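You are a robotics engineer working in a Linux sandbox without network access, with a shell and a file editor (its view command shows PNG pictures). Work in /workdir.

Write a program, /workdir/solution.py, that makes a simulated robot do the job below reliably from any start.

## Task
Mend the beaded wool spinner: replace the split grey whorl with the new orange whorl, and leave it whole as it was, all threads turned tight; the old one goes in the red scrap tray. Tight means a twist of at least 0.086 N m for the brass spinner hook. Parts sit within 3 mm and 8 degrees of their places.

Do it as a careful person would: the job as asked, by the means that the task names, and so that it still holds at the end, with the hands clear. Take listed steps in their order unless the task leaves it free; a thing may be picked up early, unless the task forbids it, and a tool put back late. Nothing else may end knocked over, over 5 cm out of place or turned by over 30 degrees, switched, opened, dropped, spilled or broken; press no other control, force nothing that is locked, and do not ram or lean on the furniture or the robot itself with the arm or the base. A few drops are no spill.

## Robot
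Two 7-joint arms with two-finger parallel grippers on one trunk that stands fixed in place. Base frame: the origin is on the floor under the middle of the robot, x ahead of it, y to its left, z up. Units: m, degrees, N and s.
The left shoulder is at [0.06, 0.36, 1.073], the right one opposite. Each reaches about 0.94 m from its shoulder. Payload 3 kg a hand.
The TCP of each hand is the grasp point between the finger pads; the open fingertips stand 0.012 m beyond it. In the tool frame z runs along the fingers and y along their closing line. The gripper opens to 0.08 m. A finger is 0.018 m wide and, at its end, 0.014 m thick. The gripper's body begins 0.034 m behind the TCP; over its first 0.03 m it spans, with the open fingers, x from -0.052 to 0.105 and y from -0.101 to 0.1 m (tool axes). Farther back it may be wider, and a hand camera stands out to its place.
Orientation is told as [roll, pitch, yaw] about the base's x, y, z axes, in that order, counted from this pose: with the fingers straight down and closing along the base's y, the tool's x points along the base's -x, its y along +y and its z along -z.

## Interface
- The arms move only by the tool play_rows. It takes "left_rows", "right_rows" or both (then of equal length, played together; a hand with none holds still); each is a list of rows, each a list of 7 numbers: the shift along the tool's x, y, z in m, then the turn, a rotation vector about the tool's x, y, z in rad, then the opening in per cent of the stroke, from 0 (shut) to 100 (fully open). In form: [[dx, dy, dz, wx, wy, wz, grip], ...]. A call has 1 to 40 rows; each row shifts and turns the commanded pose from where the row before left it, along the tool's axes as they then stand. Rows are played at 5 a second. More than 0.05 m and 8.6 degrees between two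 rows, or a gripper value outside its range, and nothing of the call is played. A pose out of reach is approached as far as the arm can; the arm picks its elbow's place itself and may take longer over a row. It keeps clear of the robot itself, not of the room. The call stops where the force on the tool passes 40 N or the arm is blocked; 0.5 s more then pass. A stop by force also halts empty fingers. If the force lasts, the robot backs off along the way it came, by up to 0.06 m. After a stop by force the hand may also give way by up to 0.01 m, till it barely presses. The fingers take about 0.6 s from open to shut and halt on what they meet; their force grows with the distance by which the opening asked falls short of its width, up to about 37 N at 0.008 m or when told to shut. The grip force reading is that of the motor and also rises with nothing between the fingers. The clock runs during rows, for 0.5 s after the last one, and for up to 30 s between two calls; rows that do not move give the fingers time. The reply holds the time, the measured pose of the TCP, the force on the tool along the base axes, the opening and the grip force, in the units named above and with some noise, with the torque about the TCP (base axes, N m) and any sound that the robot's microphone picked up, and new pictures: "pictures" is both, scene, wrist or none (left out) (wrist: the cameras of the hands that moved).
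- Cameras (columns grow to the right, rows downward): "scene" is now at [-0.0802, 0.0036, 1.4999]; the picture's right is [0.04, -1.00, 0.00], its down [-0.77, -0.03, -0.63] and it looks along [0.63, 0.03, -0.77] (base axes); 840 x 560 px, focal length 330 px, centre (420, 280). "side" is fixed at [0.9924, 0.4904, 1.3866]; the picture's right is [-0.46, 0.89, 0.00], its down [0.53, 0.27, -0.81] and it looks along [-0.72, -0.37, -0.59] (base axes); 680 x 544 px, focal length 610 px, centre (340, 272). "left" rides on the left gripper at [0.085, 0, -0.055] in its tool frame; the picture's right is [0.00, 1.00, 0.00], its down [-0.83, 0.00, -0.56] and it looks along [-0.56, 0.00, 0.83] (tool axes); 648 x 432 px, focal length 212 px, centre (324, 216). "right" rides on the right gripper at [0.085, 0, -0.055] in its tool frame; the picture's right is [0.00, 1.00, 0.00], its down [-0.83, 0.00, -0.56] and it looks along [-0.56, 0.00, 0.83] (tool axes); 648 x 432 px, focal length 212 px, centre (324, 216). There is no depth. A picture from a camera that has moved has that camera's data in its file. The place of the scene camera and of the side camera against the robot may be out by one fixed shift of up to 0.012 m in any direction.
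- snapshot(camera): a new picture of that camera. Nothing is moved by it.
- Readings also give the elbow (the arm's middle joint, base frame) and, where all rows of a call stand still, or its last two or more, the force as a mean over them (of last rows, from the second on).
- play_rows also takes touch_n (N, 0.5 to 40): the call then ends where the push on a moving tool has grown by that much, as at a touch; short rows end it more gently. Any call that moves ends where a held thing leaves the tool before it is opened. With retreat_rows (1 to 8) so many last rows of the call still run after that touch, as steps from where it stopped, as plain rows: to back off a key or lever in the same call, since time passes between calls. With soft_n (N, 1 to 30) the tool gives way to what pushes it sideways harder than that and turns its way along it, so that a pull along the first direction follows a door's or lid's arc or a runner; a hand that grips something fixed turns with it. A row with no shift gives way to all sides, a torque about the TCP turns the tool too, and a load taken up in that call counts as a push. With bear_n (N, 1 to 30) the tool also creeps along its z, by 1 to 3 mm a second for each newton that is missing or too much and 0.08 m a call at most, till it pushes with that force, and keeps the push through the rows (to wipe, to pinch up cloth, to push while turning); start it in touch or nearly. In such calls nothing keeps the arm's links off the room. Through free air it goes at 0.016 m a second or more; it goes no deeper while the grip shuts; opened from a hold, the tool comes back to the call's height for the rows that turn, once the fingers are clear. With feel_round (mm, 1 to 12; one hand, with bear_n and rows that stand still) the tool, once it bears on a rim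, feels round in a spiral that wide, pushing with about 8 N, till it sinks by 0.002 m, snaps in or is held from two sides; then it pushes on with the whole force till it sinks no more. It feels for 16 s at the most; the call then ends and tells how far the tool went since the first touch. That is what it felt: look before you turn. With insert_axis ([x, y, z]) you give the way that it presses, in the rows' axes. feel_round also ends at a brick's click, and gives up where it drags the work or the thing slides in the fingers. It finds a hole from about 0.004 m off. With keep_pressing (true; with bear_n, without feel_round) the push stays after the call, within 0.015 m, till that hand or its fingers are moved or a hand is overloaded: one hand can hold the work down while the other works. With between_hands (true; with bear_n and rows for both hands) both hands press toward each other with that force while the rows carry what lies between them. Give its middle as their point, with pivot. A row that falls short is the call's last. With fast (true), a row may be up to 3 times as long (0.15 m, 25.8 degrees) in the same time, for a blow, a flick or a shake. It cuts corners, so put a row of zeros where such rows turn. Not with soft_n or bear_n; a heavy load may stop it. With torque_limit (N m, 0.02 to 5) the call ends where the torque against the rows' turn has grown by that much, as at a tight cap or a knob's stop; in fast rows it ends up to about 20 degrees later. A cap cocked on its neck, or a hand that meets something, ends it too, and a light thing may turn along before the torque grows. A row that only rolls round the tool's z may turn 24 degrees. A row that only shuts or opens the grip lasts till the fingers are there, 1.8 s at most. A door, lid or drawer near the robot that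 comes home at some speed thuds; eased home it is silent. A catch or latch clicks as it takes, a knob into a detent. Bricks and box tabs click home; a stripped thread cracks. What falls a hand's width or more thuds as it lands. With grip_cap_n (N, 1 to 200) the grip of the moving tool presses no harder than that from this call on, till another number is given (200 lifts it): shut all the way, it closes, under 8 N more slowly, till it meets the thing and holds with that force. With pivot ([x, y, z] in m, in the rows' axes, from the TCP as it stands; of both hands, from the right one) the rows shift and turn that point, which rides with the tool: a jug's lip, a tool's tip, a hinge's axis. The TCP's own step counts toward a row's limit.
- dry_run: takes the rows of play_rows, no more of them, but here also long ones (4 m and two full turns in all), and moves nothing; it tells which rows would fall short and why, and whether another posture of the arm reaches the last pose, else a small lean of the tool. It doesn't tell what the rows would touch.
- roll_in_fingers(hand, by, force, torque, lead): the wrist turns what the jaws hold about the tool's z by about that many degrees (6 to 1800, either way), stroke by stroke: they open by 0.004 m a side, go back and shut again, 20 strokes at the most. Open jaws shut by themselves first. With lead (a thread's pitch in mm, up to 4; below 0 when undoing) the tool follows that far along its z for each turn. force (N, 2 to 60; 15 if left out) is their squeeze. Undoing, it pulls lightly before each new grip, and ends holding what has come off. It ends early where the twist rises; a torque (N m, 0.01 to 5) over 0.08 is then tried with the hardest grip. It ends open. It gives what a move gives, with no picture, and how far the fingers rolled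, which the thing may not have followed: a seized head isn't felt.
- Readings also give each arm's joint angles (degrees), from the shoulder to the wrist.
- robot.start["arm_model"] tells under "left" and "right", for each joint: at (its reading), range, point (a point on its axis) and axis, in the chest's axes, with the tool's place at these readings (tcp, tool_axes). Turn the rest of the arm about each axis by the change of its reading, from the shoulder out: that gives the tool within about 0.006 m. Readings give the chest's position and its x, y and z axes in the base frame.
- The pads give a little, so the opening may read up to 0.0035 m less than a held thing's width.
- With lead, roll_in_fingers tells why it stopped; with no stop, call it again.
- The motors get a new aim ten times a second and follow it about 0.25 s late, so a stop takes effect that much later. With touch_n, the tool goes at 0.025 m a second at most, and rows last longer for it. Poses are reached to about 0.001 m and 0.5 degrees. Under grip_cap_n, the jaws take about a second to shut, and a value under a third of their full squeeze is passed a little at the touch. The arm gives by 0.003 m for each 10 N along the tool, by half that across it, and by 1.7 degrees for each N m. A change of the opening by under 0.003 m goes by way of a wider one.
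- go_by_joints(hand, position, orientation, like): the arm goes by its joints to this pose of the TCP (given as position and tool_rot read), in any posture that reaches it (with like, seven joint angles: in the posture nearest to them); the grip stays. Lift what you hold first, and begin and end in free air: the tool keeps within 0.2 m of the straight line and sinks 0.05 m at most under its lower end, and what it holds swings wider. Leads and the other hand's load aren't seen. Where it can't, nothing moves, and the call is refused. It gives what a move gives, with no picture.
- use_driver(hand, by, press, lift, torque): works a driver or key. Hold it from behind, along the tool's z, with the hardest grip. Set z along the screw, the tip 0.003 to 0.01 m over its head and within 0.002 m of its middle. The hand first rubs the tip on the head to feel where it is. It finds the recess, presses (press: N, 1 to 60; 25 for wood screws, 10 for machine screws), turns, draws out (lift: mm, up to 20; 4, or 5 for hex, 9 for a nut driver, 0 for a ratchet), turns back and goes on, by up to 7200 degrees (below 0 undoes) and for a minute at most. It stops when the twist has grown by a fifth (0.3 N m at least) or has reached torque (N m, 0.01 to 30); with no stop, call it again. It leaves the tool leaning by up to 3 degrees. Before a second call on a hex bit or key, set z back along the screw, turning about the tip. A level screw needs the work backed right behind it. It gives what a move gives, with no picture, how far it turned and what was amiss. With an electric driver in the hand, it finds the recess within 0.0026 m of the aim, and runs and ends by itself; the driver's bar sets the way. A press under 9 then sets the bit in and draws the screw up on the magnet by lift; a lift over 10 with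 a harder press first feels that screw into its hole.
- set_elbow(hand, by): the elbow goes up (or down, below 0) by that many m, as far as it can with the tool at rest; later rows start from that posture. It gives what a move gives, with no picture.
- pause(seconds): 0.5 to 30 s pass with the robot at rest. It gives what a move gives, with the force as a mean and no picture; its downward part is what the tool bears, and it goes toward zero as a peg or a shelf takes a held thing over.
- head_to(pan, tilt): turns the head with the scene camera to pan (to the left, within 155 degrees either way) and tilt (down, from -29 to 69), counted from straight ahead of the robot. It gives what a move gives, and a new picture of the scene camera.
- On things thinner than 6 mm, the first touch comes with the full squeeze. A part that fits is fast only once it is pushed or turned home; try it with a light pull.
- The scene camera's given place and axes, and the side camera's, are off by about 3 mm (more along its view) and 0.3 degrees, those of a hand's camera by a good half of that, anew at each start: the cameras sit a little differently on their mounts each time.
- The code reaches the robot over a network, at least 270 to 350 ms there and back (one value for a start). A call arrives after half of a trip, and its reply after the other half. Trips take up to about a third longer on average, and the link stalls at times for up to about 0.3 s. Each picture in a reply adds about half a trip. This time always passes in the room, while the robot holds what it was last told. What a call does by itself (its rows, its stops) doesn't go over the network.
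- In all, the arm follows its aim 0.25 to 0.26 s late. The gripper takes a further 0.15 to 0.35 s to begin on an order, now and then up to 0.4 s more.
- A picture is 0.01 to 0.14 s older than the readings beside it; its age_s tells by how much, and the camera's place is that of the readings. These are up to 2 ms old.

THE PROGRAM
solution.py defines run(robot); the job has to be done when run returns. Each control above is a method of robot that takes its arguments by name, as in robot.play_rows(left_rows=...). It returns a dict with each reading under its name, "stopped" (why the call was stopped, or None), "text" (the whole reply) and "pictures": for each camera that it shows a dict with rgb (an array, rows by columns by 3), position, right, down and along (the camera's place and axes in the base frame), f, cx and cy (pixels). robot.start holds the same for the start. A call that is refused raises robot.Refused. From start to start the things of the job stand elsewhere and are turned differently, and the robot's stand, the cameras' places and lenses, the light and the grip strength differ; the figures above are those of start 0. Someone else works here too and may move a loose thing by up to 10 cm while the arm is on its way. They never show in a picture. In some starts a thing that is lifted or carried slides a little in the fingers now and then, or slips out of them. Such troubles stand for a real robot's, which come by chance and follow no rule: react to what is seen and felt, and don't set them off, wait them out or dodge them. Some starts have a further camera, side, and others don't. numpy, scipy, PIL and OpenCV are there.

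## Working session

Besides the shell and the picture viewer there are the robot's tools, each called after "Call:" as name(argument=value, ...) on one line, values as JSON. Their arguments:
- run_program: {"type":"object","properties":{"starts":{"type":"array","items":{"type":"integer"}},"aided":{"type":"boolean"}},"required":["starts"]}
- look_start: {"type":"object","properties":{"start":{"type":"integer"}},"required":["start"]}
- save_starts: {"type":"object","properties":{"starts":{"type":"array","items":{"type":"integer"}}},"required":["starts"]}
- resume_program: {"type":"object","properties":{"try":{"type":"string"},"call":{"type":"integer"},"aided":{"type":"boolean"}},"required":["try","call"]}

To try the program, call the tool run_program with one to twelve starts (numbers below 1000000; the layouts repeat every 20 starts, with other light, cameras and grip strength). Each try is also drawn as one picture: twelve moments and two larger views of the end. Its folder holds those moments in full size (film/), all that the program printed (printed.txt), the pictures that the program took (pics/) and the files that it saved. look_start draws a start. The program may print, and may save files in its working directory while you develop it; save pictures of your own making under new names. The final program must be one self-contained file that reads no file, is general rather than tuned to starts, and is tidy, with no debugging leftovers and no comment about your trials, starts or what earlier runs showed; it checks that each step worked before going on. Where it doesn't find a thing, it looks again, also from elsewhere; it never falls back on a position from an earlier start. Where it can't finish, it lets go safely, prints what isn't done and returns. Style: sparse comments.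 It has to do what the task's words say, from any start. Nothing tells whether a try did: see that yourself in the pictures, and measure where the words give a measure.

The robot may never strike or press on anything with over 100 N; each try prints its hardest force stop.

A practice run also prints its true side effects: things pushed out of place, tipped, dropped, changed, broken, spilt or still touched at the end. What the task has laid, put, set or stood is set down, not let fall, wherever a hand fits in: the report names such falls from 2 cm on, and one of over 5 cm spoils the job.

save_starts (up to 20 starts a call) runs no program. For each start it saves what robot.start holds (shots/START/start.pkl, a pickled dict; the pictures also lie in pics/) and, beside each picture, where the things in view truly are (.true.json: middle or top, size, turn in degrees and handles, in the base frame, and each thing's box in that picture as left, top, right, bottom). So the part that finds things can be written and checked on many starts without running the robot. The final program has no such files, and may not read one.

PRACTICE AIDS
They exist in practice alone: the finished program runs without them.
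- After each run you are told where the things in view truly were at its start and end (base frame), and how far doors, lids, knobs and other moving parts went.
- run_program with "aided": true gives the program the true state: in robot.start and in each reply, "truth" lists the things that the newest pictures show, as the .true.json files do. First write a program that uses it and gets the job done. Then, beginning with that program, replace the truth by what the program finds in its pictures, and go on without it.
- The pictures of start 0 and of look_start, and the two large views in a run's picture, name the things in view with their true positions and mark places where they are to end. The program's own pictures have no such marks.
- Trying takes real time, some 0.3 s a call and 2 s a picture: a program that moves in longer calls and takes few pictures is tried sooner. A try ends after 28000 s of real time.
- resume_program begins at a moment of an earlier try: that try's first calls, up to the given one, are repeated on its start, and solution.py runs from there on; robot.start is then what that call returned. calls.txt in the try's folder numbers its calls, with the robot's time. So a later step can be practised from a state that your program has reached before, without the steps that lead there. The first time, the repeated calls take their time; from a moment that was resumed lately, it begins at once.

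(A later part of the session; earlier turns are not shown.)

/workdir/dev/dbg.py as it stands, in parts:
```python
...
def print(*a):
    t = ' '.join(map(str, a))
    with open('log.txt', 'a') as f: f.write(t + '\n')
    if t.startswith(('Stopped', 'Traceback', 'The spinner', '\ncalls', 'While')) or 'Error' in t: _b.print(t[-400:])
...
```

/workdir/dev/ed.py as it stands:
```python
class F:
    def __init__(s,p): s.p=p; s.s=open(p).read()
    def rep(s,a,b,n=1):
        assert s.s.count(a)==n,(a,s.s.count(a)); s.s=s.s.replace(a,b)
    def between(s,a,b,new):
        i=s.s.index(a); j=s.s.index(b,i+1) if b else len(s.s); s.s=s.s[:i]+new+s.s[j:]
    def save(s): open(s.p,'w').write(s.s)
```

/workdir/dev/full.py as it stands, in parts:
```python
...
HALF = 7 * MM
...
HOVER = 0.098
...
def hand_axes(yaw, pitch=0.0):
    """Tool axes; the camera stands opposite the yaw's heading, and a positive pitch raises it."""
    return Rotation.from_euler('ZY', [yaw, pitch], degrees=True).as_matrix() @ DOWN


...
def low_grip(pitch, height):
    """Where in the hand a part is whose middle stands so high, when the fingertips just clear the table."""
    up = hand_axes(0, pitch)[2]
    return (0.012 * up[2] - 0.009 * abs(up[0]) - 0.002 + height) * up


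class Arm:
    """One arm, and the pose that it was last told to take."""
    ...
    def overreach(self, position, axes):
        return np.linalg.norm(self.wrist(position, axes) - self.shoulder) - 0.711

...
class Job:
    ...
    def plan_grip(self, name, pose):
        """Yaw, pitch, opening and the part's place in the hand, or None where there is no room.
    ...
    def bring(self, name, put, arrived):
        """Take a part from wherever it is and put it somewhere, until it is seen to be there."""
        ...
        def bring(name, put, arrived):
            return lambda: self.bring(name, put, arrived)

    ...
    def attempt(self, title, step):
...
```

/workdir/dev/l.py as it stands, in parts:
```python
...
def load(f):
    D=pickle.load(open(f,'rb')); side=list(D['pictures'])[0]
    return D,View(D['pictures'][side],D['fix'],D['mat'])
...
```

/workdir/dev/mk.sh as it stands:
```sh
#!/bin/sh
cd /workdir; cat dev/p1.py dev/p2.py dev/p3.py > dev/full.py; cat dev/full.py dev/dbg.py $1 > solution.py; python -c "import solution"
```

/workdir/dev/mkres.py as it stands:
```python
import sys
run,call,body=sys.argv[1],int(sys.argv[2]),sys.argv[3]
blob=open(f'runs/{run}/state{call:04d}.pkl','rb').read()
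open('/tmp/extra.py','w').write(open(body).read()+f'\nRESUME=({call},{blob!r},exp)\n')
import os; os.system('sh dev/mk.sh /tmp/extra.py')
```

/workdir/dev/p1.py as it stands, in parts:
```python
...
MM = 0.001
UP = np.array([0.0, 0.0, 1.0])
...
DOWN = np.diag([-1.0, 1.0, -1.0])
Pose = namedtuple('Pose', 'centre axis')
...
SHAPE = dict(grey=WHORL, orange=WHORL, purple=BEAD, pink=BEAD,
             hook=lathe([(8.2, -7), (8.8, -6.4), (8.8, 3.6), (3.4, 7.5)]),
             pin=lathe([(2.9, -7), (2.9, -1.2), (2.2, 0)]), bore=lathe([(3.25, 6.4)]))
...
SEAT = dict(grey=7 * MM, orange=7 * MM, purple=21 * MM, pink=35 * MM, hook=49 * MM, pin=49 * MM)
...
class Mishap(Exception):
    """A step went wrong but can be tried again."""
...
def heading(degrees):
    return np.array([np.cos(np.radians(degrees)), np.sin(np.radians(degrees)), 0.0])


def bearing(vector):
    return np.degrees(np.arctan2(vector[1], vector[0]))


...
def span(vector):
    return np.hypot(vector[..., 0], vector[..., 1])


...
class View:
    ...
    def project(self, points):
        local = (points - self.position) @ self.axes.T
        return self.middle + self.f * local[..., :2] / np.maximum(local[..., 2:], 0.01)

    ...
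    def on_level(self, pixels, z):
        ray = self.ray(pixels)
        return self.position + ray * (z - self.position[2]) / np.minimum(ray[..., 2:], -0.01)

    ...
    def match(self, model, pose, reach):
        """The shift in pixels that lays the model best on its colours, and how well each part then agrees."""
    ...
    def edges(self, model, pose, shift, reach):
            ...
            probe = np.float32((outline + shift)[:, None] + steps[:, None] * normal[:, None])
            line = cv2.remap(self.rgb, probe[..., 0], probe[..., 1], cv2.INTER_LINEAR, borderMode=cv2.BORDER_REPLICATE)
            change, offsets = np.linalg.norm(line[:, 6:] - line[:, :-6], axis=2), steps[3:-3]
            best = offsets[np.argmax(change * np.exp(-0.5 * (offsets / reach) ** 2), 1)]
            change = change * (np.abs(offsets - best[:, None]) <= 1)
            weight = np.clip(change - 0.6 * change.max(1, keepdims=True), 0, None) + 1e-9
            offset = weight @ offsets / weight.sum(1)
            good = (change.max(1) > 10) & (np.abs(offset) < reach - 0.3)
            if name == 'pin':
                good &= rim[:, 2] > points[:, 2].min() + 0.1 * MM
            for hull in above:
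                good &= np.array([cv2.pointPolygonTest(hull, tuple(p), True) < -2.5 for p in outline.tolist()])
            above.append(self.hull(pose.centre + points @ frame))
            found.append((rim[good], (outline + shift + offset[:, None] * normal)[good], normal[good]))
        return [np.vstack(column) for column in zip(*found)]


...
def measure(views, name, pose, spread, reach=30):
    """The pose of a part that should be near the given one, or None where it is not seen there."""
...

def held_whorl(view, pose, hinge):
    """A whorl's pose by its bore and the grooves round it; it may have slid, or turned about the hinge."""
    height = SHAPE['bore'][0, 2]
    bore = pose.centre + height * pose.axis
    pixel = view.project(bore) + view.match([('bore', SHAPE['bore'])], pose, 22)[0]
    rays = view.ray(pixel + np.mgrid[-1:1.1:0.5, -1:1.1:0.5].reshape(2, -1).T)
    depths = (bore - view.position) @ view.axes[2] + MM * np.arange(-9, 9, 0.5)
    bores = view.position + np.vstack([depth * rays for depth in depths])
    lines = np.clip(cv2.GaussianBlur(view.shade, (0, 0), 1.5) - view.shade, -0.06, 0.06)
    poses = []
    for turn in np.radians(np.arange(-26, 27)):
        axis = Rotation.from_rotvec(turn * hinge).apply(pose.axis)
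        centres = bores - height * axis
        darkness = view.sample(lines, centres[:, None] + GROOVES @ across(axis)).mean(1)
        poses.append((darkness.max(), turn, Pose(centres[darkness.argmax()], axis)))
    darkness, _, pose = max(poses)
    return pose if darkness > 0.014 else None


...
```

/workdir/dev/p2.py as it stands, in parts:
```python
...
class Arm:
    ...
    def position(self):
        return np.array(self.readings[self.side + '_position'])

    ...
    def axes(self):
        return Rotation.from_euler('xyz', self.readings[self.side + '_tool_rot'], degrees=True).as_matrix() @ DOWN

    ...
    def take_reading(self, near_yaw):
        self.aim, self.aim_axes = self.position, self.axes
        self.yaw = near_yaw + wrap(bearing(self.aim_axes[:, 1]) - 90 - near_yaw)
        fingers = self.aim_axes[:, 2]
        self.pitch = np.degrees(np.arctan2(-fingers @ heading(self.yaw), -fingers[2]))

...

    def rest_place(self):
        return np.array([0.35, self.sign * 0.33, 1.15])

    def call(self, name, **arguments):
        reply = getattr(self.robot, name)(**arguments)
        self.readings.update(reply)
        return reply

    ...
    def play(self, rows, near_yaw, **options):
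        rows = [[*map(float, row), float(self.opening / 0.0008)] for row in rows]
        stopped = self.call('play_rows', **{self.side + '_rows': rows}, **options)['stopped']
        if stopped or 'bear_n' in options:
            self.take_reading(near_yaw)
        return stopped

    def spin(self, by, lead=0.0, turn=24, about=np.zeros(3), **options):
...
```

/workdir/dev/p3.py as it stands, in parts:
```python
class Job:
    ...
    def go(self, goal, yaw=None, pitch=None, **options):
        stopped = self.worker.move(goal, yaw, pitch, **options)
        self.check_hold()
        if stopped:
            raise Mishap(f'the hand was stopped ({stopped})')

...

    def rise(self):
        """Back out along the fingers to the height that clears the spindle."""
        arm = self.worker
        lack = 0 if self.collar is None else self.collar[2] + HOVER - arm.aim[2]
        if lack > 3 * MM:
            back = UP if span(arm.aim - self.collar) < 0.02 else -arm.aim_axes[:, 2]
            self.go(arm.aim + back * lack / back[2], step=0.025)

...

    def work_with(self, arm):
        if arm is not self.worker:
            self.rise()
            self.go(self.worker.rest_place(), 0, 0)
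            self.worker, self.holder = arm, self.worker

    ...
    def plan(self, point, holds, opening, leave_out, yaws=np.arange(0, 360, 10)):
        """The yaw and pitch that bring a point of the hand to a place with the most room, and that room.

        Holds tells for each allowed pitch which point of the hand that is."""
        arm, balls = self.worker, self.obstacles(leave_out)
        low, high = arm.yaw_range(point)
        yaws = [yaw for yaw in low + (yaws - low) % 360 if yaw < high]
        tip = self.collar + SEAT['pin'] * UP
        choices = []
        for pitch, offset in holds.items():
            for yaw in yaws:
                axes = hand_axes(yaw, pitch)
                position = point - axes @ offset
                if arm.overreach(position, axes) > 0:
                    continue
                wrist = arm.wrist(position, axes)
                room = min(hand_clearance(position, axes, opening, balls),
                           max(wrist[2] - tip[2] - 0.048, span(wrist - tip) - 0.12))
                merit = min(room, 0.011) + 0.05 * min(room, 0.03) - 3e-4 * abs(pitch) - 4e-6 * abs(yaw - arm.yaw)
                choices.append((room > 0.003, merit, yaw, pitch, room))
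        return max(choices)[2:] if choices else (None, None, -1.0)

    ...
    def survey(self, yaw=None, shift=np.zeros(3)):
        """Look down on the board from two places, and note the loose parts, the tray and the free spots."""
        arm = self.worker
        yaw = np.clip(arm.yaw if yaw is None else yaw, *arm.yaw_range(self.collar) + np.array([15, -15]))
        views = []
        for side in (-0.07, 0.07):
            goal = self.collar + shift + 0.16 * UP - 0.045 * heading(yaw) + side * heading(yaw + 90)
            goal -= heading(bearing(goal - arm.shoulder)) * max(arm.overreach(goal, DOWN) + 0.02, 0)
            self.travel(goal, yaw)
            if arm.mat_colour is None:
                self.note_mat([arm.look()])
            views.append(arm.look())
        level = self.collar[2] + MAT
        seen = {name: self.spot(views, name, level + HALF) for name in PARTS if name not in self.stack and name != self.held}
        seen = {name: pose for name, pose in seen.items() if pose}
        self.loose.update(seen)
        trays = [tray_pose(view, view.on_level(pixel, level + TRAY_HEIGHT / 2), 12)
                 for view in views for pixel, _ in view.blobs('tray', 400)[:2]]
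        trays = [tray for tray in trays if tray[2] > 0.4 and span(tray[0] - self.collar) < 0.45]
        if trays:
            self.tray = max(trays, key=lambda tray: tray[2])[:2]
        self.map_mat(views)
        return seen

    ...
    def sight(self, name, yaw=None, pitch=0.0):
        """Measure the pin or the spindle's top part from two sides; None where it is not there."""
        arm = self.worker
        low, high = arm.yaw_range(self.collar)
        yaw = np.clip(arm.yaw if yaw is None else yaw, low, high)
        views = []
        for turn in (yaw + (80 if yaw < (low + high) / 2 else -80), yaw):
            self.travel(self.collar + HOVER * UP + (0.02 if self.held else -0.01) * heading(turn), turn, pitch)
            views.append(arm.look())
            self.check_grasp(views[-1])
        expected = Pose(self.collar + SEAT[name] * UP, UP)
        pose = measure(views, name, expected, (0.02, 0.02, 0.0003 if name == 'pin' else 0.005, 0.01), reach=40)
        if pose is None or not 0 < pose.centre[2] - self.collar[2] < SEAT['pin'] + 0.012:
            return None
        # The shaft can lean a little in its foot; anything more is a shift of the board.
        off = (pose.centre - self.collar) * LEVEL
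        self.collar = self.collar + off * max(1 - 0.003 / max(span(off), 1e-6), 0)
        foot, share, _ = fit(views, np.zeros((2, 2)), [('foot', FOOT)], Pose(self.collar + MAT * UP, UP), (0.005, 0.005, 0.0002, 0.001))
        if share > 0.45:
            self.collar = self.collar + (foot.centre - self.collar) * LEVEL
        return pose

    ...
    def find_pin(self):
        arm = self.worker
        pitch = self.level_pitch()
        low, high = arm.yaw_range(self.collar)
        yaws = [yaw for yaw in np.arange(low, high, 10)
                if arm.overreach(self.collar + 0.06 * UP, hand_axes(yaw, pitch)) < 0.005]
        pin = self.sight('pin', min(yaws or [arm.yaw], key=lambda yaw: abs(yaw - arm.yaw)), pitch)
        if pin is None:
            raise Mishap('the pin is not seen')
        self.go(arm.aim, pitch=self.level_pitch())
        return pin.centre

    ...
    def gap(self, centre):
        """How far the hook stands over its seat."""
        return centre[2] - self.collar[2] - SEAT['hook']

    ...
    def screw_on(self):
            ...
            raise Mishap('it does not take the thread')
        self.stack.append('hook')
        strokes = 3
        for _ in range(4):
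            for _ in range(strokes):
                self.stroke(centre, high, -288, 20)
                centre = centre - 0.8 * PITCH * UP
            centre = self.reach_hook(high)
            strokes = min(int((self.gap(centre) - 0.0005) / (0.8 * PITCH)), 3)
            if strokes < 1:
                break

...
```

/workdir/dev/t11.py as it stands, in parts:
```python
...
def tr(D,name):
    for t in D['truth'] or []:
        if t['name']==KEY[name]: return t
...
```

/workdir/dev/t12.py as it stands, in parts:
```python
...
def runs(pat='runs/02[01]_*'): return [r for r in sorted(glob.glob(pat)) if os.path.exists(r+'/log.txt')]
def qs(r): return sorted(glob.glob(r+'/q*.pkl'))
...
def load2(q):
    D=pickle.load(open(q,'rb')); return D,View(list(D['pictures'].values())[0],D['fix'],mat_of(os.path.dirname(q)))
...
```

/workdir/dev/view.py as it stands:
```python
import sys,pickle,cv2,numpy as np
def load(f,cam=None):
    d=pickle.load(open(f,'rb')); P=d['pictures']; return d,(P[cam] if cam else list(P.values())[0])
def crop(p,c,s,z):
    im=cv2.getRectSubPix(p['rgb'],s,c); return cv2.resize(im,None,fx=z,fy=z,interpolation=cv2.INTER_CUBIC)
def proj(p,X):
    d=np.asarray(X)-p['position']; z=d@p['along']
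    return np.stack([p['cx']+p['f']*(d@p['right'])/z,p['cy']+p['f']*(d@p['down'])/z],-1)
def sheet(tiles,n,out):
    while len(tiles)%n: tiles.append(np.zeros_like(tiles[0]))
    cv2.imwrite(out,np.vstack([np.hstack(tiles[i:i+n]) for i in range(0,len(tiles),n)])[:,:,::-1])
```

```bash
cd /workdir; cut -c1-330 runs/026_start46/log.txt
```

```text
  #359 survey {'hook': [0.579, -0.056], 'grey': [0.646, 0.06]} tray ([0.6388 0.0626 0.7587],3) spots 351 seen ['hook']
#359 t604.0 > pick_up(hook,P([ 0.579  -0.0556  0.7547] [0. 0.]))
  #359 plan_grip(hook,P([ 0.579  -0.0556  0.7547] [0. 0.])) -> (-230.0000,-25,0.0316,[ 0.0041 -0.      0.0088]) 
  !! #360 t611.4 play_rows ['left hand out of reach, approached as far as the arm can: row 29 (row 29: the arm is stretched; short by 0.005 m and 5.0 degrees)']
  ## #364 stop left stopped in row 2 (left hand): the force on the tool changed  p [0.568, -0.0859, 0.8381] rot [-0.4, -21.4, 164.5] F_tool [-0.6 -0.6 -1.1] M_tool [ 0.07 -0.02 -0.01] collar_tool [-0.0315 -0.088  -0.0135] up_tool [-0.3649 -0.0065 -0.931 ]
FAIL the hand met something on the way
  #369 survey {'hook': [0.58, -0.056], 'grey': [0.634, 0.06]} tray ([0.6381 0.0624 0.7587],6) spots 273 seen ['grey', 'hook']
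#369 t626.8 > pick_up(hook,P([ 0.5799 -0.0563  0.7547] [0. 0.]))
  #369 plan_grip(hook,P([ 0.5799 -0.0563  0.7547] [0. 0.])) -> None 
  #370 plan_grip(hook,P([ 0.5799 -0.0563  0.7547] [0. 0.])) -> (0.0000,44,0.0316,[-0.0069 -0.      0.0071]) 
  #375 survey {'hook': [0.578, -0.056], 'grey': [0.634, 0.06]} tray ([0.6371 0.0609 0.7587],3) spots 373 seen ['hook']
  !! #376 t641.5 play_rows ['right hand out of reach, approached as far as the arm can: row 5 (row 5: the arm is stretched; short by 0.005 m and 1.0 degrees)']
  ## #380 stop right stopped in row 2 (right hand): the force on the tool changed p [0.5815, -0.0039, 0.8042] rot [0.6, 26.5, 0.1] F_tool [-1.6 -0.3  0.2] M_tool [-0.04  0.06 -0.02] collar_tool [ 0.038   0.0097 -0.0463] up_tool [ 0.4462  0.0094 -0.8949]
FAIL the hand met something on the way
  !! #381 t656.0 play_rows ['heard: thud, thud, thud']
  !! #382 t659.1 play_rows ['heard: thud']
  !! #384 hook moved [ 0.579 -0.055  0.763] -> [ 0.571 -0.056  0.763] tilt 0
  !! #384 pink moved [0.567 0.006 0.898] -> [0.561 0.175 0.747] tilt 0
  !! #384 purple moved [0.567 0.006 0.884] -> [ 0.502 -0.033  0.757] tilt 52
  !! #384 grey moved [0.637 0.061 0.761] -> [0.645 0.063 0.761] tilt 2
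  !! #384 orange moved [0.567 0.006 0.87 ] -> [ 0.919 -0.26   0.007] tilt 180
  !! #384 tray moved [0.638 0.062 0.761] -> [0.631 0.06  0.761] tilt 2
  !! #384 shaft moved [0.568 0.006 0.83 ] -> [ 0.819 -0.028  0.749] tilt 87
  !! #384 board moved [0.571 0.01  0.766] -> [0.564 0.009 0.766] tilt 0
  #386 survey {'hook': [0.571, -0.057], 'grey': [0.653, 0.06]} tray ([0.6312 0.0594 0.7587],3) spots 359 seen ['grey', 'hook']
#386 t665.9 > pick_up(hook,P([ 0.5714 -0.0567  0.7547] [0. 0.]))
  #386 plan_grip(hook,P([ 0.5714 -0.0567  0.7547] [0. 0.])) -> (-230.0000,-25,0.0316,[ 0.0041 -0.      0.0088]) 
  !! #387 t673.4 play_rows ['left hand out of reach, approached as far as the arm can: row 28 (row 28: the arm is stretched; short by 0.01 m and 8.0 degrees)']
  #392 lie hook tilt 0 az 0 [hook [0.571, -0.056, 0.763] y86.0 t0] views 2
FAIL the hand does not get to its place
  #400 survey {'hook': [0.572, -0.056], 'grey': [0.643, 0.061]} tray ([0.6314 0.0622 0.7587],3) spots 330 seen ['grey', 'hook']
#400 t695.0 > pick_up(hook,P([ 0.5715 -0.0563  0.7547] [0. 0.]))
  #400 plan_grip(hook,P([ 0.5715 -0.0563  0.7547] [0. 0.])) -> (-230.0000,-25,0.0316,[ 0.0041 -0.      0.0088]) 
  #406 lie hook tilt 0 az 0 [hook [0.571, -0.056, 0.763] y86.0 t0] views 2
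FAIL the hand does not get to its place

calls 409 pics 21 sim 712.0 real 549
```

View /workdir/runs/026_start46/film.png

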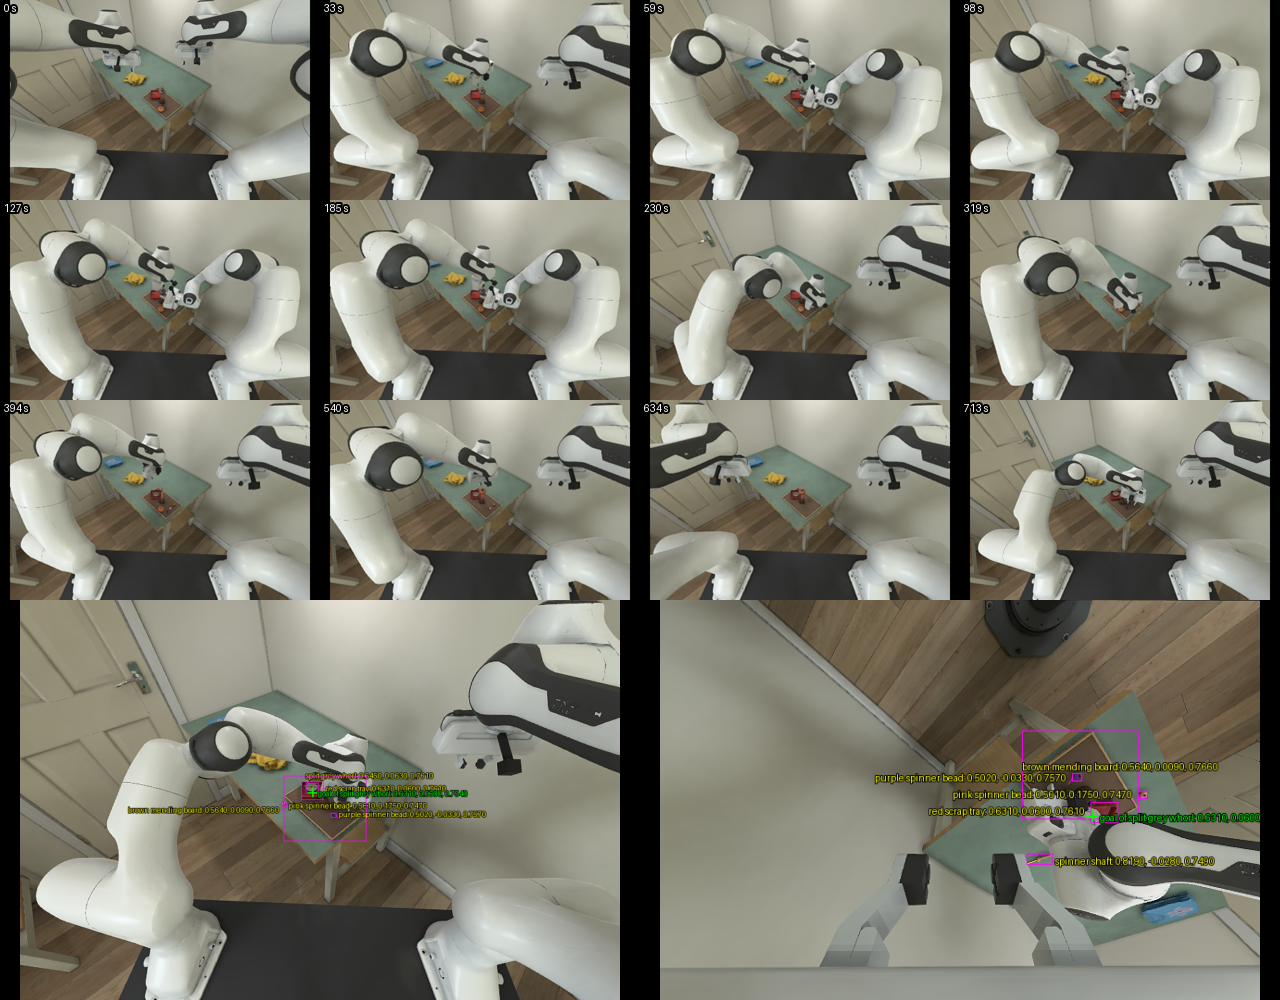

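```bash
cd /workdir; grep -h "out of reach" runs/*/log.txt | cut -c1-200 | sed 's/.*play_rows//' | sort | uniq -c | sort -rn | head -20; sed -n '/> screw_on/,$p' runs/025_start74/log.txt | cut -c1-200 | head -50
python - <<'E'
import sys,pickle; sys.path.insert(0,'dev')
from full import *
st=pickle.load(open('shots/6/start.pkl','rb'))
L=Arm(None,dict(st),'left'); R=Arm(None,dict(st),'right')
c=np.array([0.579,-0.0556,0.7547])
for arm,yaw,pitch in ((L,-230,-25),(R,0,44),(R,-20,44),(L,-20,30),(L,-220,-18)):
    A=hand_axes(yaw,pitch); g=c-A@low_grip(pitch,HALF); e=g-A[:,2]*(0.863+HOVER-g[2])/(-A[2,2])
    print(arm.side,yaw,pitch,round(arm.overreach(g,A),3),round(arm.overreach(e,A),3))
E
```

```text
      1  ['right hand out of reach, approached as far as the arm can: row 7 (row 7: the arm is stretched; short by 0.041 m and 6.0 degrees)']
      1  ['right hand out of reach, approached as far as the arm can: row 5 (row 5: the arm is stretched; short by 0.005 m and 1.0 degrees)']
      1  ['left hand out of reach, approached as far as the arm can: row 6 (row 6: the arm is stretched; short by 0.028 m and 4.0 degrees)']
      1  ['left hand out of reach, approached as far as the arm can: row 5 (row 5: the arm is stretched; short by 0.024 m and 3.0 degrees)']
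      1  ['left hand out of reach, approached as far as the arm can: row 30 (row 30: the arm is stretched; short by 0.007 m and 7.0 degrees)']
      1  ['left hand out of reach, approached as far as the arm can: row 3 (row 3: the arm is stretched; short by 0.012 m and 5.0 degrees)']
      1  ['left hand out of reach, approached as far as the arm can: row 29 (row 29: the arm is stretched; short by 0.005 m and 6.0 degrees)']
      1  ['left hand out of reach, approached as far as the arm can: row 29 (row 29: the arm is stretched; short by 0.005 m and 5.0 degrees)']
      1  ['left hand out of reach, approached as far as the arm can: row 28 (row 28: the arm is stretched; short by 0.01 m and 8.0 degrees)']
#667 t1042.3 > screw_on()
  #678 steady() -> None p [0.6024 0.0405 0.8292] w 0.0083 F [-0.2, 0.0, 0.7]
  #682 sight(pin,71.5129) -> P([0.6019 0.0393 0.9115] [-0. -0.]) [shaft [0.602, 0.041, 0.83] y-130.0 t1] collar [0.6019 0.0408] grasp [-0.7902  0.      7.2935]
  #684 peck([0.6019 0.0393 0.9115],0.0050) -> 0.0011 off [-0.7  0.1 -1.1] F [1.3, 0.7, 0.9]
  #687 comes_off() -> False z 0.9253 holder [0.6023 0.0405 0.8301] F [0.2, -0.4, 0.2]
  #693 stroke([0.6009 0.0394 0.9165],71.5129,-288) -> None yaw -216.5 p [0.6011 0.0392 0.9226] w 0.0176 F [0.7, 0.1, 0.8] M [-0.01, -0.01, -0.03]
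  #697 stroke([0.6009 0.0394 0.9157],71.5129,-288) -> None yaw -216.5 p [0.6011 0.0395 0.9218] w 0.0167 F [0.9, -0.5, 0.2] M [0.01, -0.05, -0.04]
  #701 stroke([0.6009 0.0394 0.9149],71.5129,-288) -> None yaw -216.5 p [0.6008 0.0389 0.9204] w 0.0175 F [0.0, 0.6, 2.0] M [0.06, 0.0, 0.01]
  #707 sight(hook,71.5129) -> P([0.6012 0.0388 0.9155] [-0.1 -0. ]) [hook [0.601, 0.039, 0.924] y54.0 t1] collar [0.6019 0.0408]
  #714 stroke([0.6012 0.0388 0.9155],71.5129,-288) -> None yaw -216.5 p [0.6005 0.0383 0.9207] w 0.0173 F [2.4, 0.8, 0.2] M [0.04, -0.01, 0.02]
  #720 stroke([0.6012 0.0388 0.9147],71.5129,-288) -> None yaw -216.5 p [0.6009 0.0388 0.9202] w 0.0171 F [0.4, -0.5, 0.5] M [0.08, -0.03, -0.03]
  #726 stroke([0.6012 0.0388 0.9139],71.5129,-288) -> None yaw -216.5 p [0.6014 0.0389 0.9193] w 0.0175 F [-0.9, 0.0, 1.8] M [0.0, 0.03, 0.0]
  #732 sight(hook,71.5129) -> P([0.6014 0.0386 0.9133] [0. 0.]) [hook [0.601, 0.039, 0.921] y-89.0 t1] collar [0.6019 0.0408]
  #739 stroke([0.6014 0.0386 0.9133],71.5129,-288) -> None yaw -216.5 p [0.6007 0.0386 0.9194] w 0.0169 F [1.1, -1.0, 0.5] M [0.02, -0.03, 0.04]
  #745 sight(hook,71.5129) -> P([0.6011 0.0376 0.9123] [0. 0.]) [hook [0.601, 0.038, 0.921] y-14.0 t1] collar [0.6019 0.0405]
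  #752 sight(hook,None) -> P([0.6013 0.0376 0.9122] [0. 0.]) [hook [0.601, 0.038, 0.921] y-14.0 t1] collar [0.6019 0.0405]
#752 t1223.2 > tighten()
  #756 steady() -> None p [0.6023 0.0403 0.8524] w 0.0187 F [1.3, -0.1, -0.1]
  #761 sight(hook,-60.5315) -> P([0.6008 0.0374 0.9121] [0. 0.]) [hook [0.601, 0.038, 0.92] y-14.0 t1] collar [0.6014 0.0392]
  #768 stroke([0.6008 0.0374 0.9121],-60.5315,-90) -> stopped in row 5 ( yaw -69.5 p [0.6011 0.0369 0.9189] w 0.0171 F [-0.7, 0.3, 0.5] M [0.02, 0.0, -0.02]
  #772 stroke([0.6008 0.0374 0.9121],-60.5315,-90) -> stopped in row 3 ( yaw -62.8 p [0.6017 0.0375 0.9193] w 0.0171 F [-1.6, 0.6, 0.4] M [0.05, -0.04, -0.06]
#778 t1267.5 > straighten()
  #782 sight(hook,None) -> P([0.6005 0.0366 0.9119] [0. 0.]) [hook [0.601, 0.037, 0.92] y-26.0 t1] collar [0.6014 0.0392]
  #793 stroke([0.6005 0.0366 0.9119],-62.8003,0) -> None yaw -62.8 p [0.6012 0.0371 0.9199] w 0.0175 F [0.2, 0.8, 0.0] M [0.01, -0.01, -0.03]
  #804 sight(hook,None) -> P([0.6015 0.0387 0.9122] [-0.  0.]) [hook [0.602, 0.039, 0.92] y-26.0 t0] collar [0.6014 0.0391]
#804 t1302.5 > bring(grey,scrap,is_scrapped)
  #808 survey {'grey': [0.695, 0.086]} tray ([0.6921 0.0897 0.7588],45) spots 385 seen ['grey']
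The spinner is mended.

calls 808 pics 122 sim 1306.6 real 1182
left -230 -25 -0.034 0.06
right 0 44 -0.04 0.134
right -20 44 -0.072 0.077
left -20 30 -0.018 0.094
left -220 -18 -0.06 0.008
```

```bash
cd /workdir; for i in 1 2 3; do cp dev/p$i.py dev/p${i}_v3.bak; done; grep -l "row 30: the arm\|row 3: the arm" runs/*/log.txt; grep -B3 "row 30: the arm\|row 3: the arm" runs/*/log.txt | cut -c1-220; python - <<'E'
import sys; sys.path.insert(0,'dev')
from ed import F
f=F('dev/p2.py')
f.rep("""        stopped = self.call('play_rows', **{self.side + '_rows': rows}, **options)['stopped']
        if stopped or 'bear_n' in options:
            self.take_reading(near_yaw)
        return stopped
""","""        reply = self.call('play_rows', **{self.side + '_rows': rows}, **options)
        astray = (np.linalg.norm(self.position - self.aim) > 0.012
                  or Rotation.from_matrix(self.axes.T @ self.aim_axes).magnitude() > 0.09)
        if reply['stopped'] or astray or 'out of reach' in reply['text']:
            self.take_reading(near_yaw)
            if not reply['stopped']:
                raise Mishap('the hand fell short of its place')
        return reply['stopped']
""")
f.rep("""    def rest_place(self):""","""    def pulled_in(self, point):
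        \"\"\"The point, or one nearer to the shoulder that the upright hand reaches with ease.\"\"\"
        return point - heading(bearing(point - self.shoulder)) * max(self.overreach(point, DOWN) + 0.02, 0)

    def rest_place(self):""")
f.save()
f=F('dev/p3.py')
f.between("    def rise(self):","    def work_with(",'''    def entry(self, position, axes):
        """The point back along the fingers at which the hand is clear of the spindle."""
        return position + axes[:, 2] * max(self.collar[2] + HOVER - position[2], 0) / axes[2, 2]

    def rise(self):
        arm = self.worker
        if self.collar is not None and arm.aim[2] < self.collar[2] + HOVER - 3 * MM:
            on_pin = span(arm.aim - self.collar) < 0.02 and arm.aim[2] > self.collar[2]
            self.go(self.entry(arm.aim, DOWN if on_pin else arm.aim_axes), step=0.025)

    def travel(self, goal, yaw, pitch=0.0):
        """Go over everything to a pose, coming in along the fingers."""
        arm, entry = self.worker, self.entry(goal, hand_axes(yaw, pitch))
        self.rise()
        if max(abs(pitch), abs(arm.pitch)) > 5 and abs(yaw - arm.yaw) > 30:
            self.go(arm.pulled_in(self.collar + HOVER * UP), pitch=0)
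            self.go(arm.aim, yaw)
        self.go(entry, yaw, pitch)
        if entry[2] > goal[2]:
            self.go(goal, touch_n=8)

''')
f.rep("""                if arm.overreach(position, axes) > 0:
                    continue""","""                if max(arm.overreach(place, axes) for place in (position, self.entry(position, axes))) > 0:
                    continue""")
f.rep("""            goal -= heading(bearing(goal - arm.shoulder)) * max(arm.overreach(goal, DOWN) + 0.02, 0)
            self.travel(goal, yaw)""","""            self.travel(arm.pulled_in(goal), yaw)""")
f.rep("""        for turn in (yaw + (80 if yaw < (low + high) / 2 else -80), yaw):
            self.travel(self.collar + HOVER * UP + (0.02 if self.held else -0.01) * heading(turn), turn, pitch)
""","""        for turn, lean in ((yaw + (80 if yaw < (low + high) / 2 else -80), 0.0), (yaw, pitch)):
            self.travel(self.collar + HOVER * UP + (0.02 if self.held else -0.01) * heading(turn), turn, lean)
""")
f.rep("""        pose = measure(views, name, expected, (0.02, 0.02, 0.0003 if name == 'pin' else 0.005, 0.01), reach=40)
""","""        if name == 'pin':
            pose = measure(views, name, agreed(views, name, expected), (0.02, 0.02, 0.0003, 0.01), reach=5)
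        else:
            pose = measure(views, name, expected, (0.02, 0.02, 0.005, 0.01), reach=40)
""")
f.rep("""        yaws = [yaw for yaw in np.arange(low, high, 10)
                if arm.overreach(self.collar + 0.06 * UP, hand_axes(yaw, pitch)) < 0.005]
        pin = self.sight('pin', min(yaws or [arm.yaw], key=lambda yaw: abs(yaw - arm.yaw)), pitch)
""","""        yaw = min(np.arange(low, high, 10), key=lambda yaw: abs(yaw - arm.yaw) + 1e5 * max(
            arm.overreach(self.collar + HOVER * UP + 0.02 * heading(yaw), hand_axes(yaw, pitch)) + 0.01, 0))
        pin = self.sight('pin', yaw, pitch)
""")
f.rep("self.gap(centre) - 0.0005","self.gap(centre) - 0.0009")
f.save()
f=F('dev/p1.py')
f.rep('''def held_whorl(''','''def agreed(views, name, pose):
    """The place on the pose's level where all views show the part; a single one may be misled by its like."""
    model, centre = [(name, SHAPE[name])], pose.centre
    guesses = [pose._replace(centre=view.on_level(view.project(centre) + view.match(model, pose, reach)[0], centre[2]))
               for view in views for reach in (10, 40)]
    return max(guesses, key=lambda guess: min(view.match(model, guess, 3)[1][0] for view in views))


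def held_whorl(''')
f.save()
E
sh dev/mk.sh
cat > dev/t21.py <<'E'
import sys,re,os; sys.path.insert(0,'dev')
from t12 import *
E=[]
for r in runs('runs/02[0-5]_*'):
    Q=qs(r); nums=[int(q[-8:-4]) for q in Q]
    for l in open(r+'/log.txt'):
        m=re.match(r'  #(\d+) sight\(pin.*-> (None|P\(\[\s*(\S+)\s+(\S+)\s+(\S+)\])',l)
        if not m: continue
        i=nums.index(int(m[1])); DV=[load2(q) for q in Q[i-1:i+1]]; V=[v for _,v in DV]; D=DV[-1][0]
        ex=Pose(D['collar']+SEAT['pin']*UP,UP)
        old=measure(V,'pin',ex,(0.02,0.02,0.0003,0.01),reach=40); g=agreed(V,'pin',ex); new=measure(V,'pin',g,(0.02,0.02,0.0003,0.01),reach=5)
        sc=[v.match([('pin',SHAPE['pin'])],g,5)[1][0] for v in V]
        t=tr(D,'shaft'); 
        d=None if old is None or new is None else span(old.centre-new.centre)
        E.append(min(sc))
        if d is None or d>0.0003 or min(sc)<0.42: print(r,m[1],old and old.centre,new and new.centre,t and t['centre'],np.round(sc,2))
print(len(E),np.percentile(E,[0,5,50]))
E
python dev/t21.py
```

```text
runs/023_start59/log.txt
runs/023_start59/log.txt-FAIL pink there is no room for the hand
runs/023_start59/log.txt-  #296 survey {'orange': [0.642, -0.166], 'hook': [0.598, 0.006], 'pink': [0.775, -0.196], 'purple': [0.692, 0.004]} tray ([0.673  0.0937 0.7587],33) spots 401 seen ['orange', 'purple', 'pink', '
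runs/023_start59/log.txt-#296 t528.0 > pick_up(purple,P([0.6916 0.0045 0.7547] [0. 0.]))
runs/023_start59/log.txt:  !! #298 t537.4 play_rows ['left hand out of reach, approached as far as the arm can: row 30 (row 30: the arm is stretched; short by 0.007 m and 7.0 degrees)']
--
runs/023_start59/log.txt-FAIL pink there is no room for the hand
runs/023_start59/log.txt-  #316 survey {'orange': [0.648, -0.162], 'hook': [0.598, 0.006], 'pink': [0.782, -0.192], 'purple': [0.692, 0.004]} tray ([0.6741 0.0931 0.7587],36) spots 359 seen ['orange', 'purple', 'pink', '
runs/023_start59/log.txt-#316 t564.6 > pick_up(purple,P([0.6916 0.0038 0.7547] [0. 0.]))
runs/023_start59/log.txt:  !! #318 t567.9 play_rows ['left hand out of reach, approached as far as the arm can: row 3 (row 3: the arm is stretched; short by 0.012 m and 5.0 degrees)']
runs/020_start40 366 [0.527 0.111 0.912] [0.53  0.112 0.911] [0.531, 0.112, 0.83] [0.72 0.7 ]
runs/021_start49 359 [ 0.577 -0.028  0.912] [ 0.6   -0.031  0.912] [0.602, -0.029, 0.83] [0.67 0.64]
runs/021_start49 397 [ 0.602 -0.032  0.911] [ 0.601 -0.033  0.911] [0.603, -0.03, 0.83] [0.72 0.78]
runs/021_start57 260 [0.64  0.078 0.912] [0.643 0.081 0.912] [0.641, 0.08, 0.83] [0.66 0.73]
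runs/021_start64 143 [0.567 0.006 0.911] [0.566 0.005 0.911] [0.566, 0.006, 0.83] [0.72 0.81]
runs/021_start65 319 [0.603 0.039 0.912] [0.604 0.039 0.912] [0.602, 0.04, 0.83] [0.76 0.81]
runs/021_start74 302 [0.597 0.041 0.912] [0.602 0.041 0.912] [0.602, 0.041, 0.83] [0.64 0.68]
runs/023_start46 1004 509 [93.937 77.984 63.977] [93.937 77.984 63.977] [0. 0.]
runs/023_start55 1004 520 [92.027 75.677 59.325] [92.027 75.677 59.325] [0. 0.]
runs/023_start64 1008 662 [91.56  75.867 54.084] [91.56  75.867 54.084] [0. 0.]
runs/025_start46 1004 496 [93.868 77.988 64.008] [93.868 77.988 64.008] [0. 0.]
runs/025_start55 1005 535 [91.969 75.475 59.229] [91.969 75.475 59.229] [0. 0.]
runs/025_start59 1008 561 [120.438  90.719  66.639] [120.438  90.719  66.639] [0. 0.]
runs/025_start74 1008 650 [100.659  77.781  59.883] [100.659  77.781  59.883] [0. 0.]
runs/025_start74 252 [0.606 0.032 0.912] [0.599 0.039 0.912] [0.601, 0.041, 0.83] [0.63 0.73]
runs/025_start74 303 [0.609 0.028 0.912] [0.599 0.038 0.912] [0.601, 0.04, 0.83] [0.67 0.75]
runs/025_start74 400 [0.61  0.028 0.912] [0.599 0.039 0.912] [0.601, 0.04, 0.83] [0.66 0.72]
runs/025_start74 462 [0.611 0.026 0.912] [0.599 0.039 0.912] [0.601, 0.041, 0.83] [0.67 0.76]
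103 [0.501 0.629 0.73 ]
```

```bash
cd /workdir; cat dev/t20.py; cp pics/v.png pics/old.png; time python dev/t20.py | tail -30
```

```text
import sys; sys.path.insert(0,'dev')
from t6 import *
import view
def setup(s,stack):
    j,T=job(s); j.stack=stack
    far = [arm.overreach(j.collar + 0.051 * UP, DOWN) for arm in (j.worker, j.holder)]
    if far[0] > max(far[1], -0.02): j.worker, j.holder = j.holder, j.worker
    b=T.get('brown mending board',dict(centre=j.collar+[.004,.004,0],yaw=-135)); c=np.array(b['centre'])*LEVEL+0.748*UP; u,v=heading(b['yaw'])*0.147,heading(b['yaw']+90)*0.092
    C=[c+u+v,c+u-v,c-u-v,c-u+v]; j.rim=[p for i in range(4) for p in np.linspace(C[i-1],C[i],60)]
    j.tray=(j.tray[0]*LEVEL+0.759*UP,j.tray[1])
    return j
def one(a):
    s,stack=a; j=setup(s,stack); n=27; im=np.zeros((n,n,3),np.uint8)
    for i in range(n):
        for k in range(n):
            p=j.collar*LEVEL+0.755*UP+np.array([13-i,13-k,0])*0.01
            if span(p-j.collar)<0.03: im[i,k]=90; continue
            w=j.plan_grip('pink',Pose(p,UP))
            if w: im[i,k]=(0,200,0) if w[1]==0 else (200,200,0) if w[1]<0 else (0,200,200)
            else:
                j.worker,j.holder=j.holder,j.worker
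                im[i,k]=(0,0,255) if j.plan_grip('pink',Pose(p,UP)) else (255,0,0)
                j.worker,j.holder=j.holder,j.worker
    im=cv2.resize(im,None,fx=10,fy=10,interpolation=0)
    for b in j.obstacles([]): cv2.circle(im,(int(135-(b[1]-j.collar[1])*1000),int(135-(b[0]-j.collar[0])*1000)),1,(0,0,0))
    cv2.putText(im,f'{s} {j.worker.side} {j.collar[:2]}',(2,12),0,.4,(255,255,255)); return im
if __name__=='__main__':
    from multiprocessing import Pool
    view.sheet(Pool().map(one,[(s,st) for st in (['grey'],) for s in (4,15,19,12,10,2)]),6,'pics/v.png')
real	2m21.304s
user	4m26.759s
sys	0m0.093s
```

```bash
cd /workdir; python -c "
from PIL import Image
import numpy as np
a=Image.open('pics/v.png'); print(a.size)"; nproc
```

```text
(1620, 270)
2
```

View /workdir/pics/v.png

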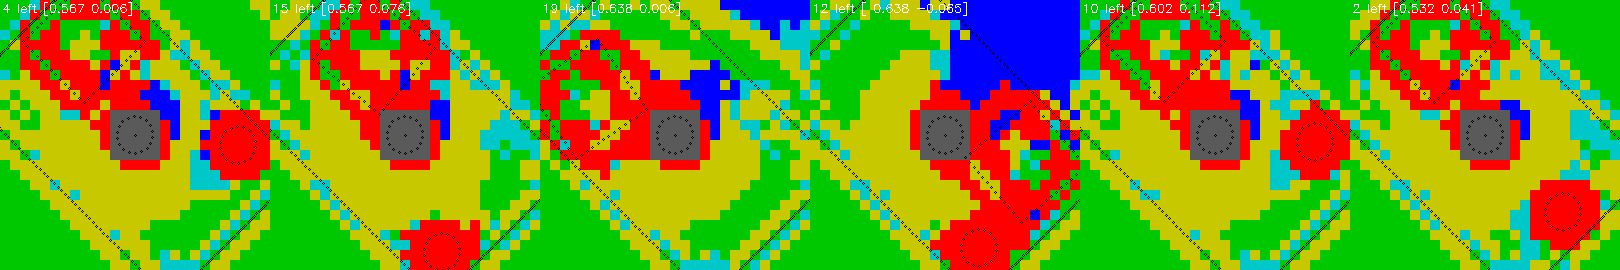

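```bash
cd /workdir; cat > /tmp/b.py <<'E'
def exp(j):
    j.attempt('x', lambda: j.bring('hook', j.screw_on, j.is_seated)); j.attempt('t', j.tighten); j.attempt('s', j.straighten)
E
python dev/mkres.py 025_start46 355 /tmp/b.py
```

```text
(no output)
```

Call:
resume_program(try="025_start46", call=355, aided=true)

```text
start 46: the program ran to its end; ended at 966 s after 186 calls; force stops 0; side effects: none; picture: runs/027_start46/film.png
truly, at the start (base frame, m): new orange whorl middle [0.484, 0.012, 0.755], turned -71.0 degrees; purple spinner bead middle [0.567, 0.006, 0.884], turned -135.0 degrees; pink spinner bead middle [0.567, 0.006, 0.898], turned -135.0 degrees; brass spinner hook middle [0.567, 0.006, 0.92], turned -135.0 degrees; split grey whorl middle [0.567, 0.006, 0.87], turned -135.0 degrees; red scrap tray inside top [0.637, 0.061, 0.754], turned 94.0 degrees; spinner shaft middle [0.567, 0.006, 0.83], turned -135.0 degrees; red scrap tray middle [0.637, 0.061, 0.761], turned 94.0 degrees; brown mending board middle [0.571, 0.009, 0.766], turned -135.0 degrees
truly, at the end (base frame, m): new orange whorl middle [0.568, 0.006, 0.87], turned -70.0 degrees; purple spinner bead middle [0.568, 0.006, 0.884], turned -126.0 degrees; pink spinner bead middle [0.568, 0.006, 0.898], turned -178.0 degrees; brass spinner hook middle [0.568, 0.006, 0.92], turned 76.0 degrees; split grey whorl middle [0.637, 0.061, 0.76], turned 79.0 degrees; red scrap tray inside top [0.637, 0.062, 0.754], turned 94.0 degrees; spinner shaft middle [0.568, 0.006, 0.83], turned -134.0 degrees; brown mending board middle [0.571, 0.01, 0.766], turned -135.0 degrees; red scrap tray middle [0.637, 0.062, 0.761], turned 94.0 degrees; yellow beaded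 t-shirt middle [0.848, 0.273, 0.762], its own corners (two of the hem, then the upper outer ends) [[0.776, 0.28, 0.756], [0.801, 0.301, 0.741], [0.83, 0.25, 0.741], [0.883, 0.384, 0.741]], the middle of its top edge [0.884, 0.259, 0.744], 23% lying open

calls 541 pics 29 sim 964.9 real 565
```

```bash
cd /workdir; ls runs | tail -3; cut -c1-220 runs/027_start46/log.txt | head -40; grep -c "def agreed" dev/p1.py; grep -c "def entry" dev/p3.py; grep -c "fell short" dev/p2.py
```

```text
025_start74
026_start46
027_start46
#355 t600.4 > bring(hook,screw_on,is_seated)
  #359 survey {'hook': [0.579, -0.056], 'grey': [0.646, 0.06]} tray ([0.6389 0.0627 0.7587],3) spots 349 seen ['hook']
#359 t604.0 > pick_up(hook,P([ 0.5791 -0.0555  0.7547] [0. 0.]))
  #359 plan_grip(hook,P([ 0.5791 -0.0555  0.7547] [0. 0.])) -> (60.0000,-18,0.0316,[ 0.0028 -0.      0.0087]) 
  #367 lie hook tilt 0 az 0 [hook [0.579, -0.055, 0.763] y86.0 t0] views 2
  #373 note_grasp(hook,P([ 0.5798 -0.056   0.7549] [0. 0.])) -> None [hook [0.58, -0.056, 0.763] y87.0 t0] grasp [ 2.2679 -0.      9.7185] lp -18.2 w 0.0167
#374 t629.8 > park()
  ## #380 stop left stopped in row 14 (left hand): the force on the tool changed p [0.4701, -0.0331, 0.7646] rot [0.0, -18.1, 50.1] F_tool [-0.2 -1.4 -0.4] M_tool [ 0.02 -0.01  0.01] collar_tool [-0.1183 -0.0506 -0.0646]
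  #387 survey {'grey': [0.646, 0.06], 'hook': [0.471, -0.034]} tray ([0.6383 0.0624 0.7587],6) spots 312 seen ['hook']
#387 t657.5 > pick_up(hook,P([ 0.4712 -0.0339  0.7547] [0. 0.]))
  #387 plan_grip(hook,P([ 0.4712 -0.0339  0.7547] [0. 0.])) -> (50.0000,0,0.0316,[-0.    -0.     0.007]) 
  #393 lie hook tilt 0 az 0 [hook [0.47, -0.033, 0.763] y77.0 t0] views 2
  #399 note_grasp(hook,P([ 0.4708 -0.0336  0.7555] [0. 0.])) -> None [hook [0.471, -0.033, 0.763] y77.0 t0] grasp [ 0.0209 -0.      6.5933] lp -0.3 w 0.017
#400 t678.2 > screw_on()
  #408 steady() -> None p [0.5681 0.0053 0.8297] w 0.008 F [-0.6, 0.4, -0.8]
  #412 sight(pin,67.0943) -> P([0.5696 0.0055 0.9119] [0. 0.]) [shaft [0.568, 0.006, 0.83] y-131.0 t0] collar [0.5681 0.0053] grasp [0.0209 0.     6.5933]
  ## #415 stop left stopped in row 8 (left hand): the force on the tool changed  p [0.5695, 0.0057, 0.9249] rot [0.0, -0.1, 67.0] F_tool [-0.8 -0.2  0.1] M_tool [-0.06 -0.01  0.01] collar_tool [0.001  0.0011 0.0622] up_t
  #415 peck([0.5696 0.0055 0.9119],0.0050) -> 0.0005 off [-0.1  0.2 -0.5] F [0.5, 0.7, -0.1]
  ## #417 stop left stopped in row 4 (left hand): the force on the tool changed  p [0.5701, 0.0052, 0.9254] rot [0.0, -0.1, 139.7] F_tool [-1.2  1.3  1.8] M_tool [-0.   -0.04  0.  ] collar_tool [-0.0014  0.0012  0.0627] 
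  #419 comes_off() -> False z 0.9254 holder [0.5683 0.0053 0.8295] F [-0.2, 0.5, 0.9]
  #423 stroke([0.57   0.0057 0.9181],67.0943,-288) -> None yaw -220.9 p [0.5699 0.0055 0.925 ] w 0.0174 F [-2.9, -0.8, 1.7] M [-0.06, 0.05, 0.0]
  #427 stroke([0.57   0.0057 0.9173],67.0943,-288) -> None yaw -220.9 p [0.5691 0.0053 0.9231] w 0.0171 F [-1.6, 0.3, 1.0] M [0.03, 0.03, 0.02]
  #431 stroke([0.57   0.0057 0.9165],67.0943,-288) -> None yaw -220.9 p [0.5694 0.0061 0.9222] w 0.0169 F [-2.9, 1.2, 1.7] M [-0.12, 0.09, -0.02]
  #437 sight(hook,67.0943) -> P([0.5693 0.0058 0.9146] [0. 0.]) [hook [0.569, 0.006, 0.923] y22.0 t0] collar [0.5681 0.0053]
  #443 stroke([0.5693 0.0058 0.9146],67.0943,-288) -> None yaw -220.9 p [0.5691 0.0049 0.9207] w 0.0173 F [-0.7, -0.3, 2.3] M [-0.01, -0.07, -0.01]
  #447 stroke([0.5693 0.0058 0.9138],67.0943,-288) -> None yaw -220.9 p [0.5689 0.0063 0.9195] w 0.0169 F [-1.9, 0.0, 3.5] M [-0.04, 0.06, -0.03]
  #453 sight(hook,67.0943) -> P([0.5693 0.0059 0.9127] [-0.  0.]) [hook [0.569, 0.006, 0.921] y166.0 t0] collar [0.5681 0.0053]
  #460 sight(hook,None) -> P([0.5692 0.0059 0.9128] [0.  0.1]) [hook [0.569, 0.006, 0.921] y166.0 t0] collar [0.5681 0.0053]
#460 t809.6 > tighten()
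  #465 steady() -> None p [0.5685 0.005  0.8519] w 0.0186 F [-0.5, 0.0, 0.6]
  #470 sight(hook,-61.2991) -> P([0.5699 0.006  0.9132] [0. 0.]) [hook [0.569, 0.006, 0.921] y166.0 t1] collar [0.5685 0.0058]
  #481 stroke([0.5699 0.006  0.9132],-61.2991,-90) -> None yaw -151.3 p [0.5689 0.0058 0.9197] w 0.017 F [-0.6, 1.1, 0.4] M [-0.02, 0.0, 0.0]
  #486 stroke([0.5699 0.006  0.9132],-61.2991,-90) -> None yaw -151.3 p [0.5691 0.0065 0.9207] w 0.0171 F [-0.5, -0.7, -0.1] M [0.0, 0.03, -0.05]
  #492 stroke([0.5699 0.006  0.9132],-61.2991,-90) -> None yaw -151.3 p [0.5696 0.007  0.9203] w 0.0171 F [-1.5, -0.8, 0.7] M [-0.09, -0.06, -0.02]
  #498 stroke([0.5699 0.006  0.9132],-61.2991,-90) -> None yaw -151.3 p [0.5701 0.006  0.9199] w 0.017 F [-3.5, 0.3, 0.1] M [-0.01, 0.04, 0.01]
  #503 stroke([0.5699 0.006  0.9132],-61.2991,-90) -> None yaw -151.3 p [0.569  0.0067 0.9198] w 0.0171 F [0.0, -0.2, 0.2] M [-0.03, 0.01, 0.09]
  #507 stroke([0.5699 0.006  0.9132],-61.2991,-90) -> stopped in row 5 ( yaw -70.6 p [0.57   0.0068 0.9201] w 0.0175 F [-0.4, -0.4, -0.1] M [-0.03, -0.02, -0.03]
  #512 stroke([0.5699 0.006  0.9132],-61.2991,-90) -> stopped in row 6 ( yaw -72.1 p [0.5697 0.0051 0.9202] w 0.0167 F [-0.2, 0.8, 0.8] M [0.0, 0.02, -0.07]
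#518 t933.4 > straighten()
  #522 sight(hook,None) -> P([0.5707 0.0061 0.9115] [-0.1 -0. ]) [hook [0.57, 0.007, 0.92] y76.0 t1] collar [0.5687 0.0058]
1
1
1
```

```bash
cd /workdir; sh dev/mk.sh; cat > dev/sum.sh <<'E'
#!/bin/sh
for r in runs/$1_*; do echo "== $r $(grep -c '^  #.* peck' $r/log.txt) pecks"; grep -E "Could not|Stopped|While|Trace|FAIL|DROP|heard|out of reach| moved |lie .* tilt [1-9]|lie .* t[1-9][0-9]+\]|plan_grip.*None" $r/log.txt | grep -v "hook moved.*0\.9[0-9]*\] tilt" | cut -c1-${2:-190} | head -${3:-25}; done
E
chmod +x dev/sum.sh
```

```text
(no output)
```

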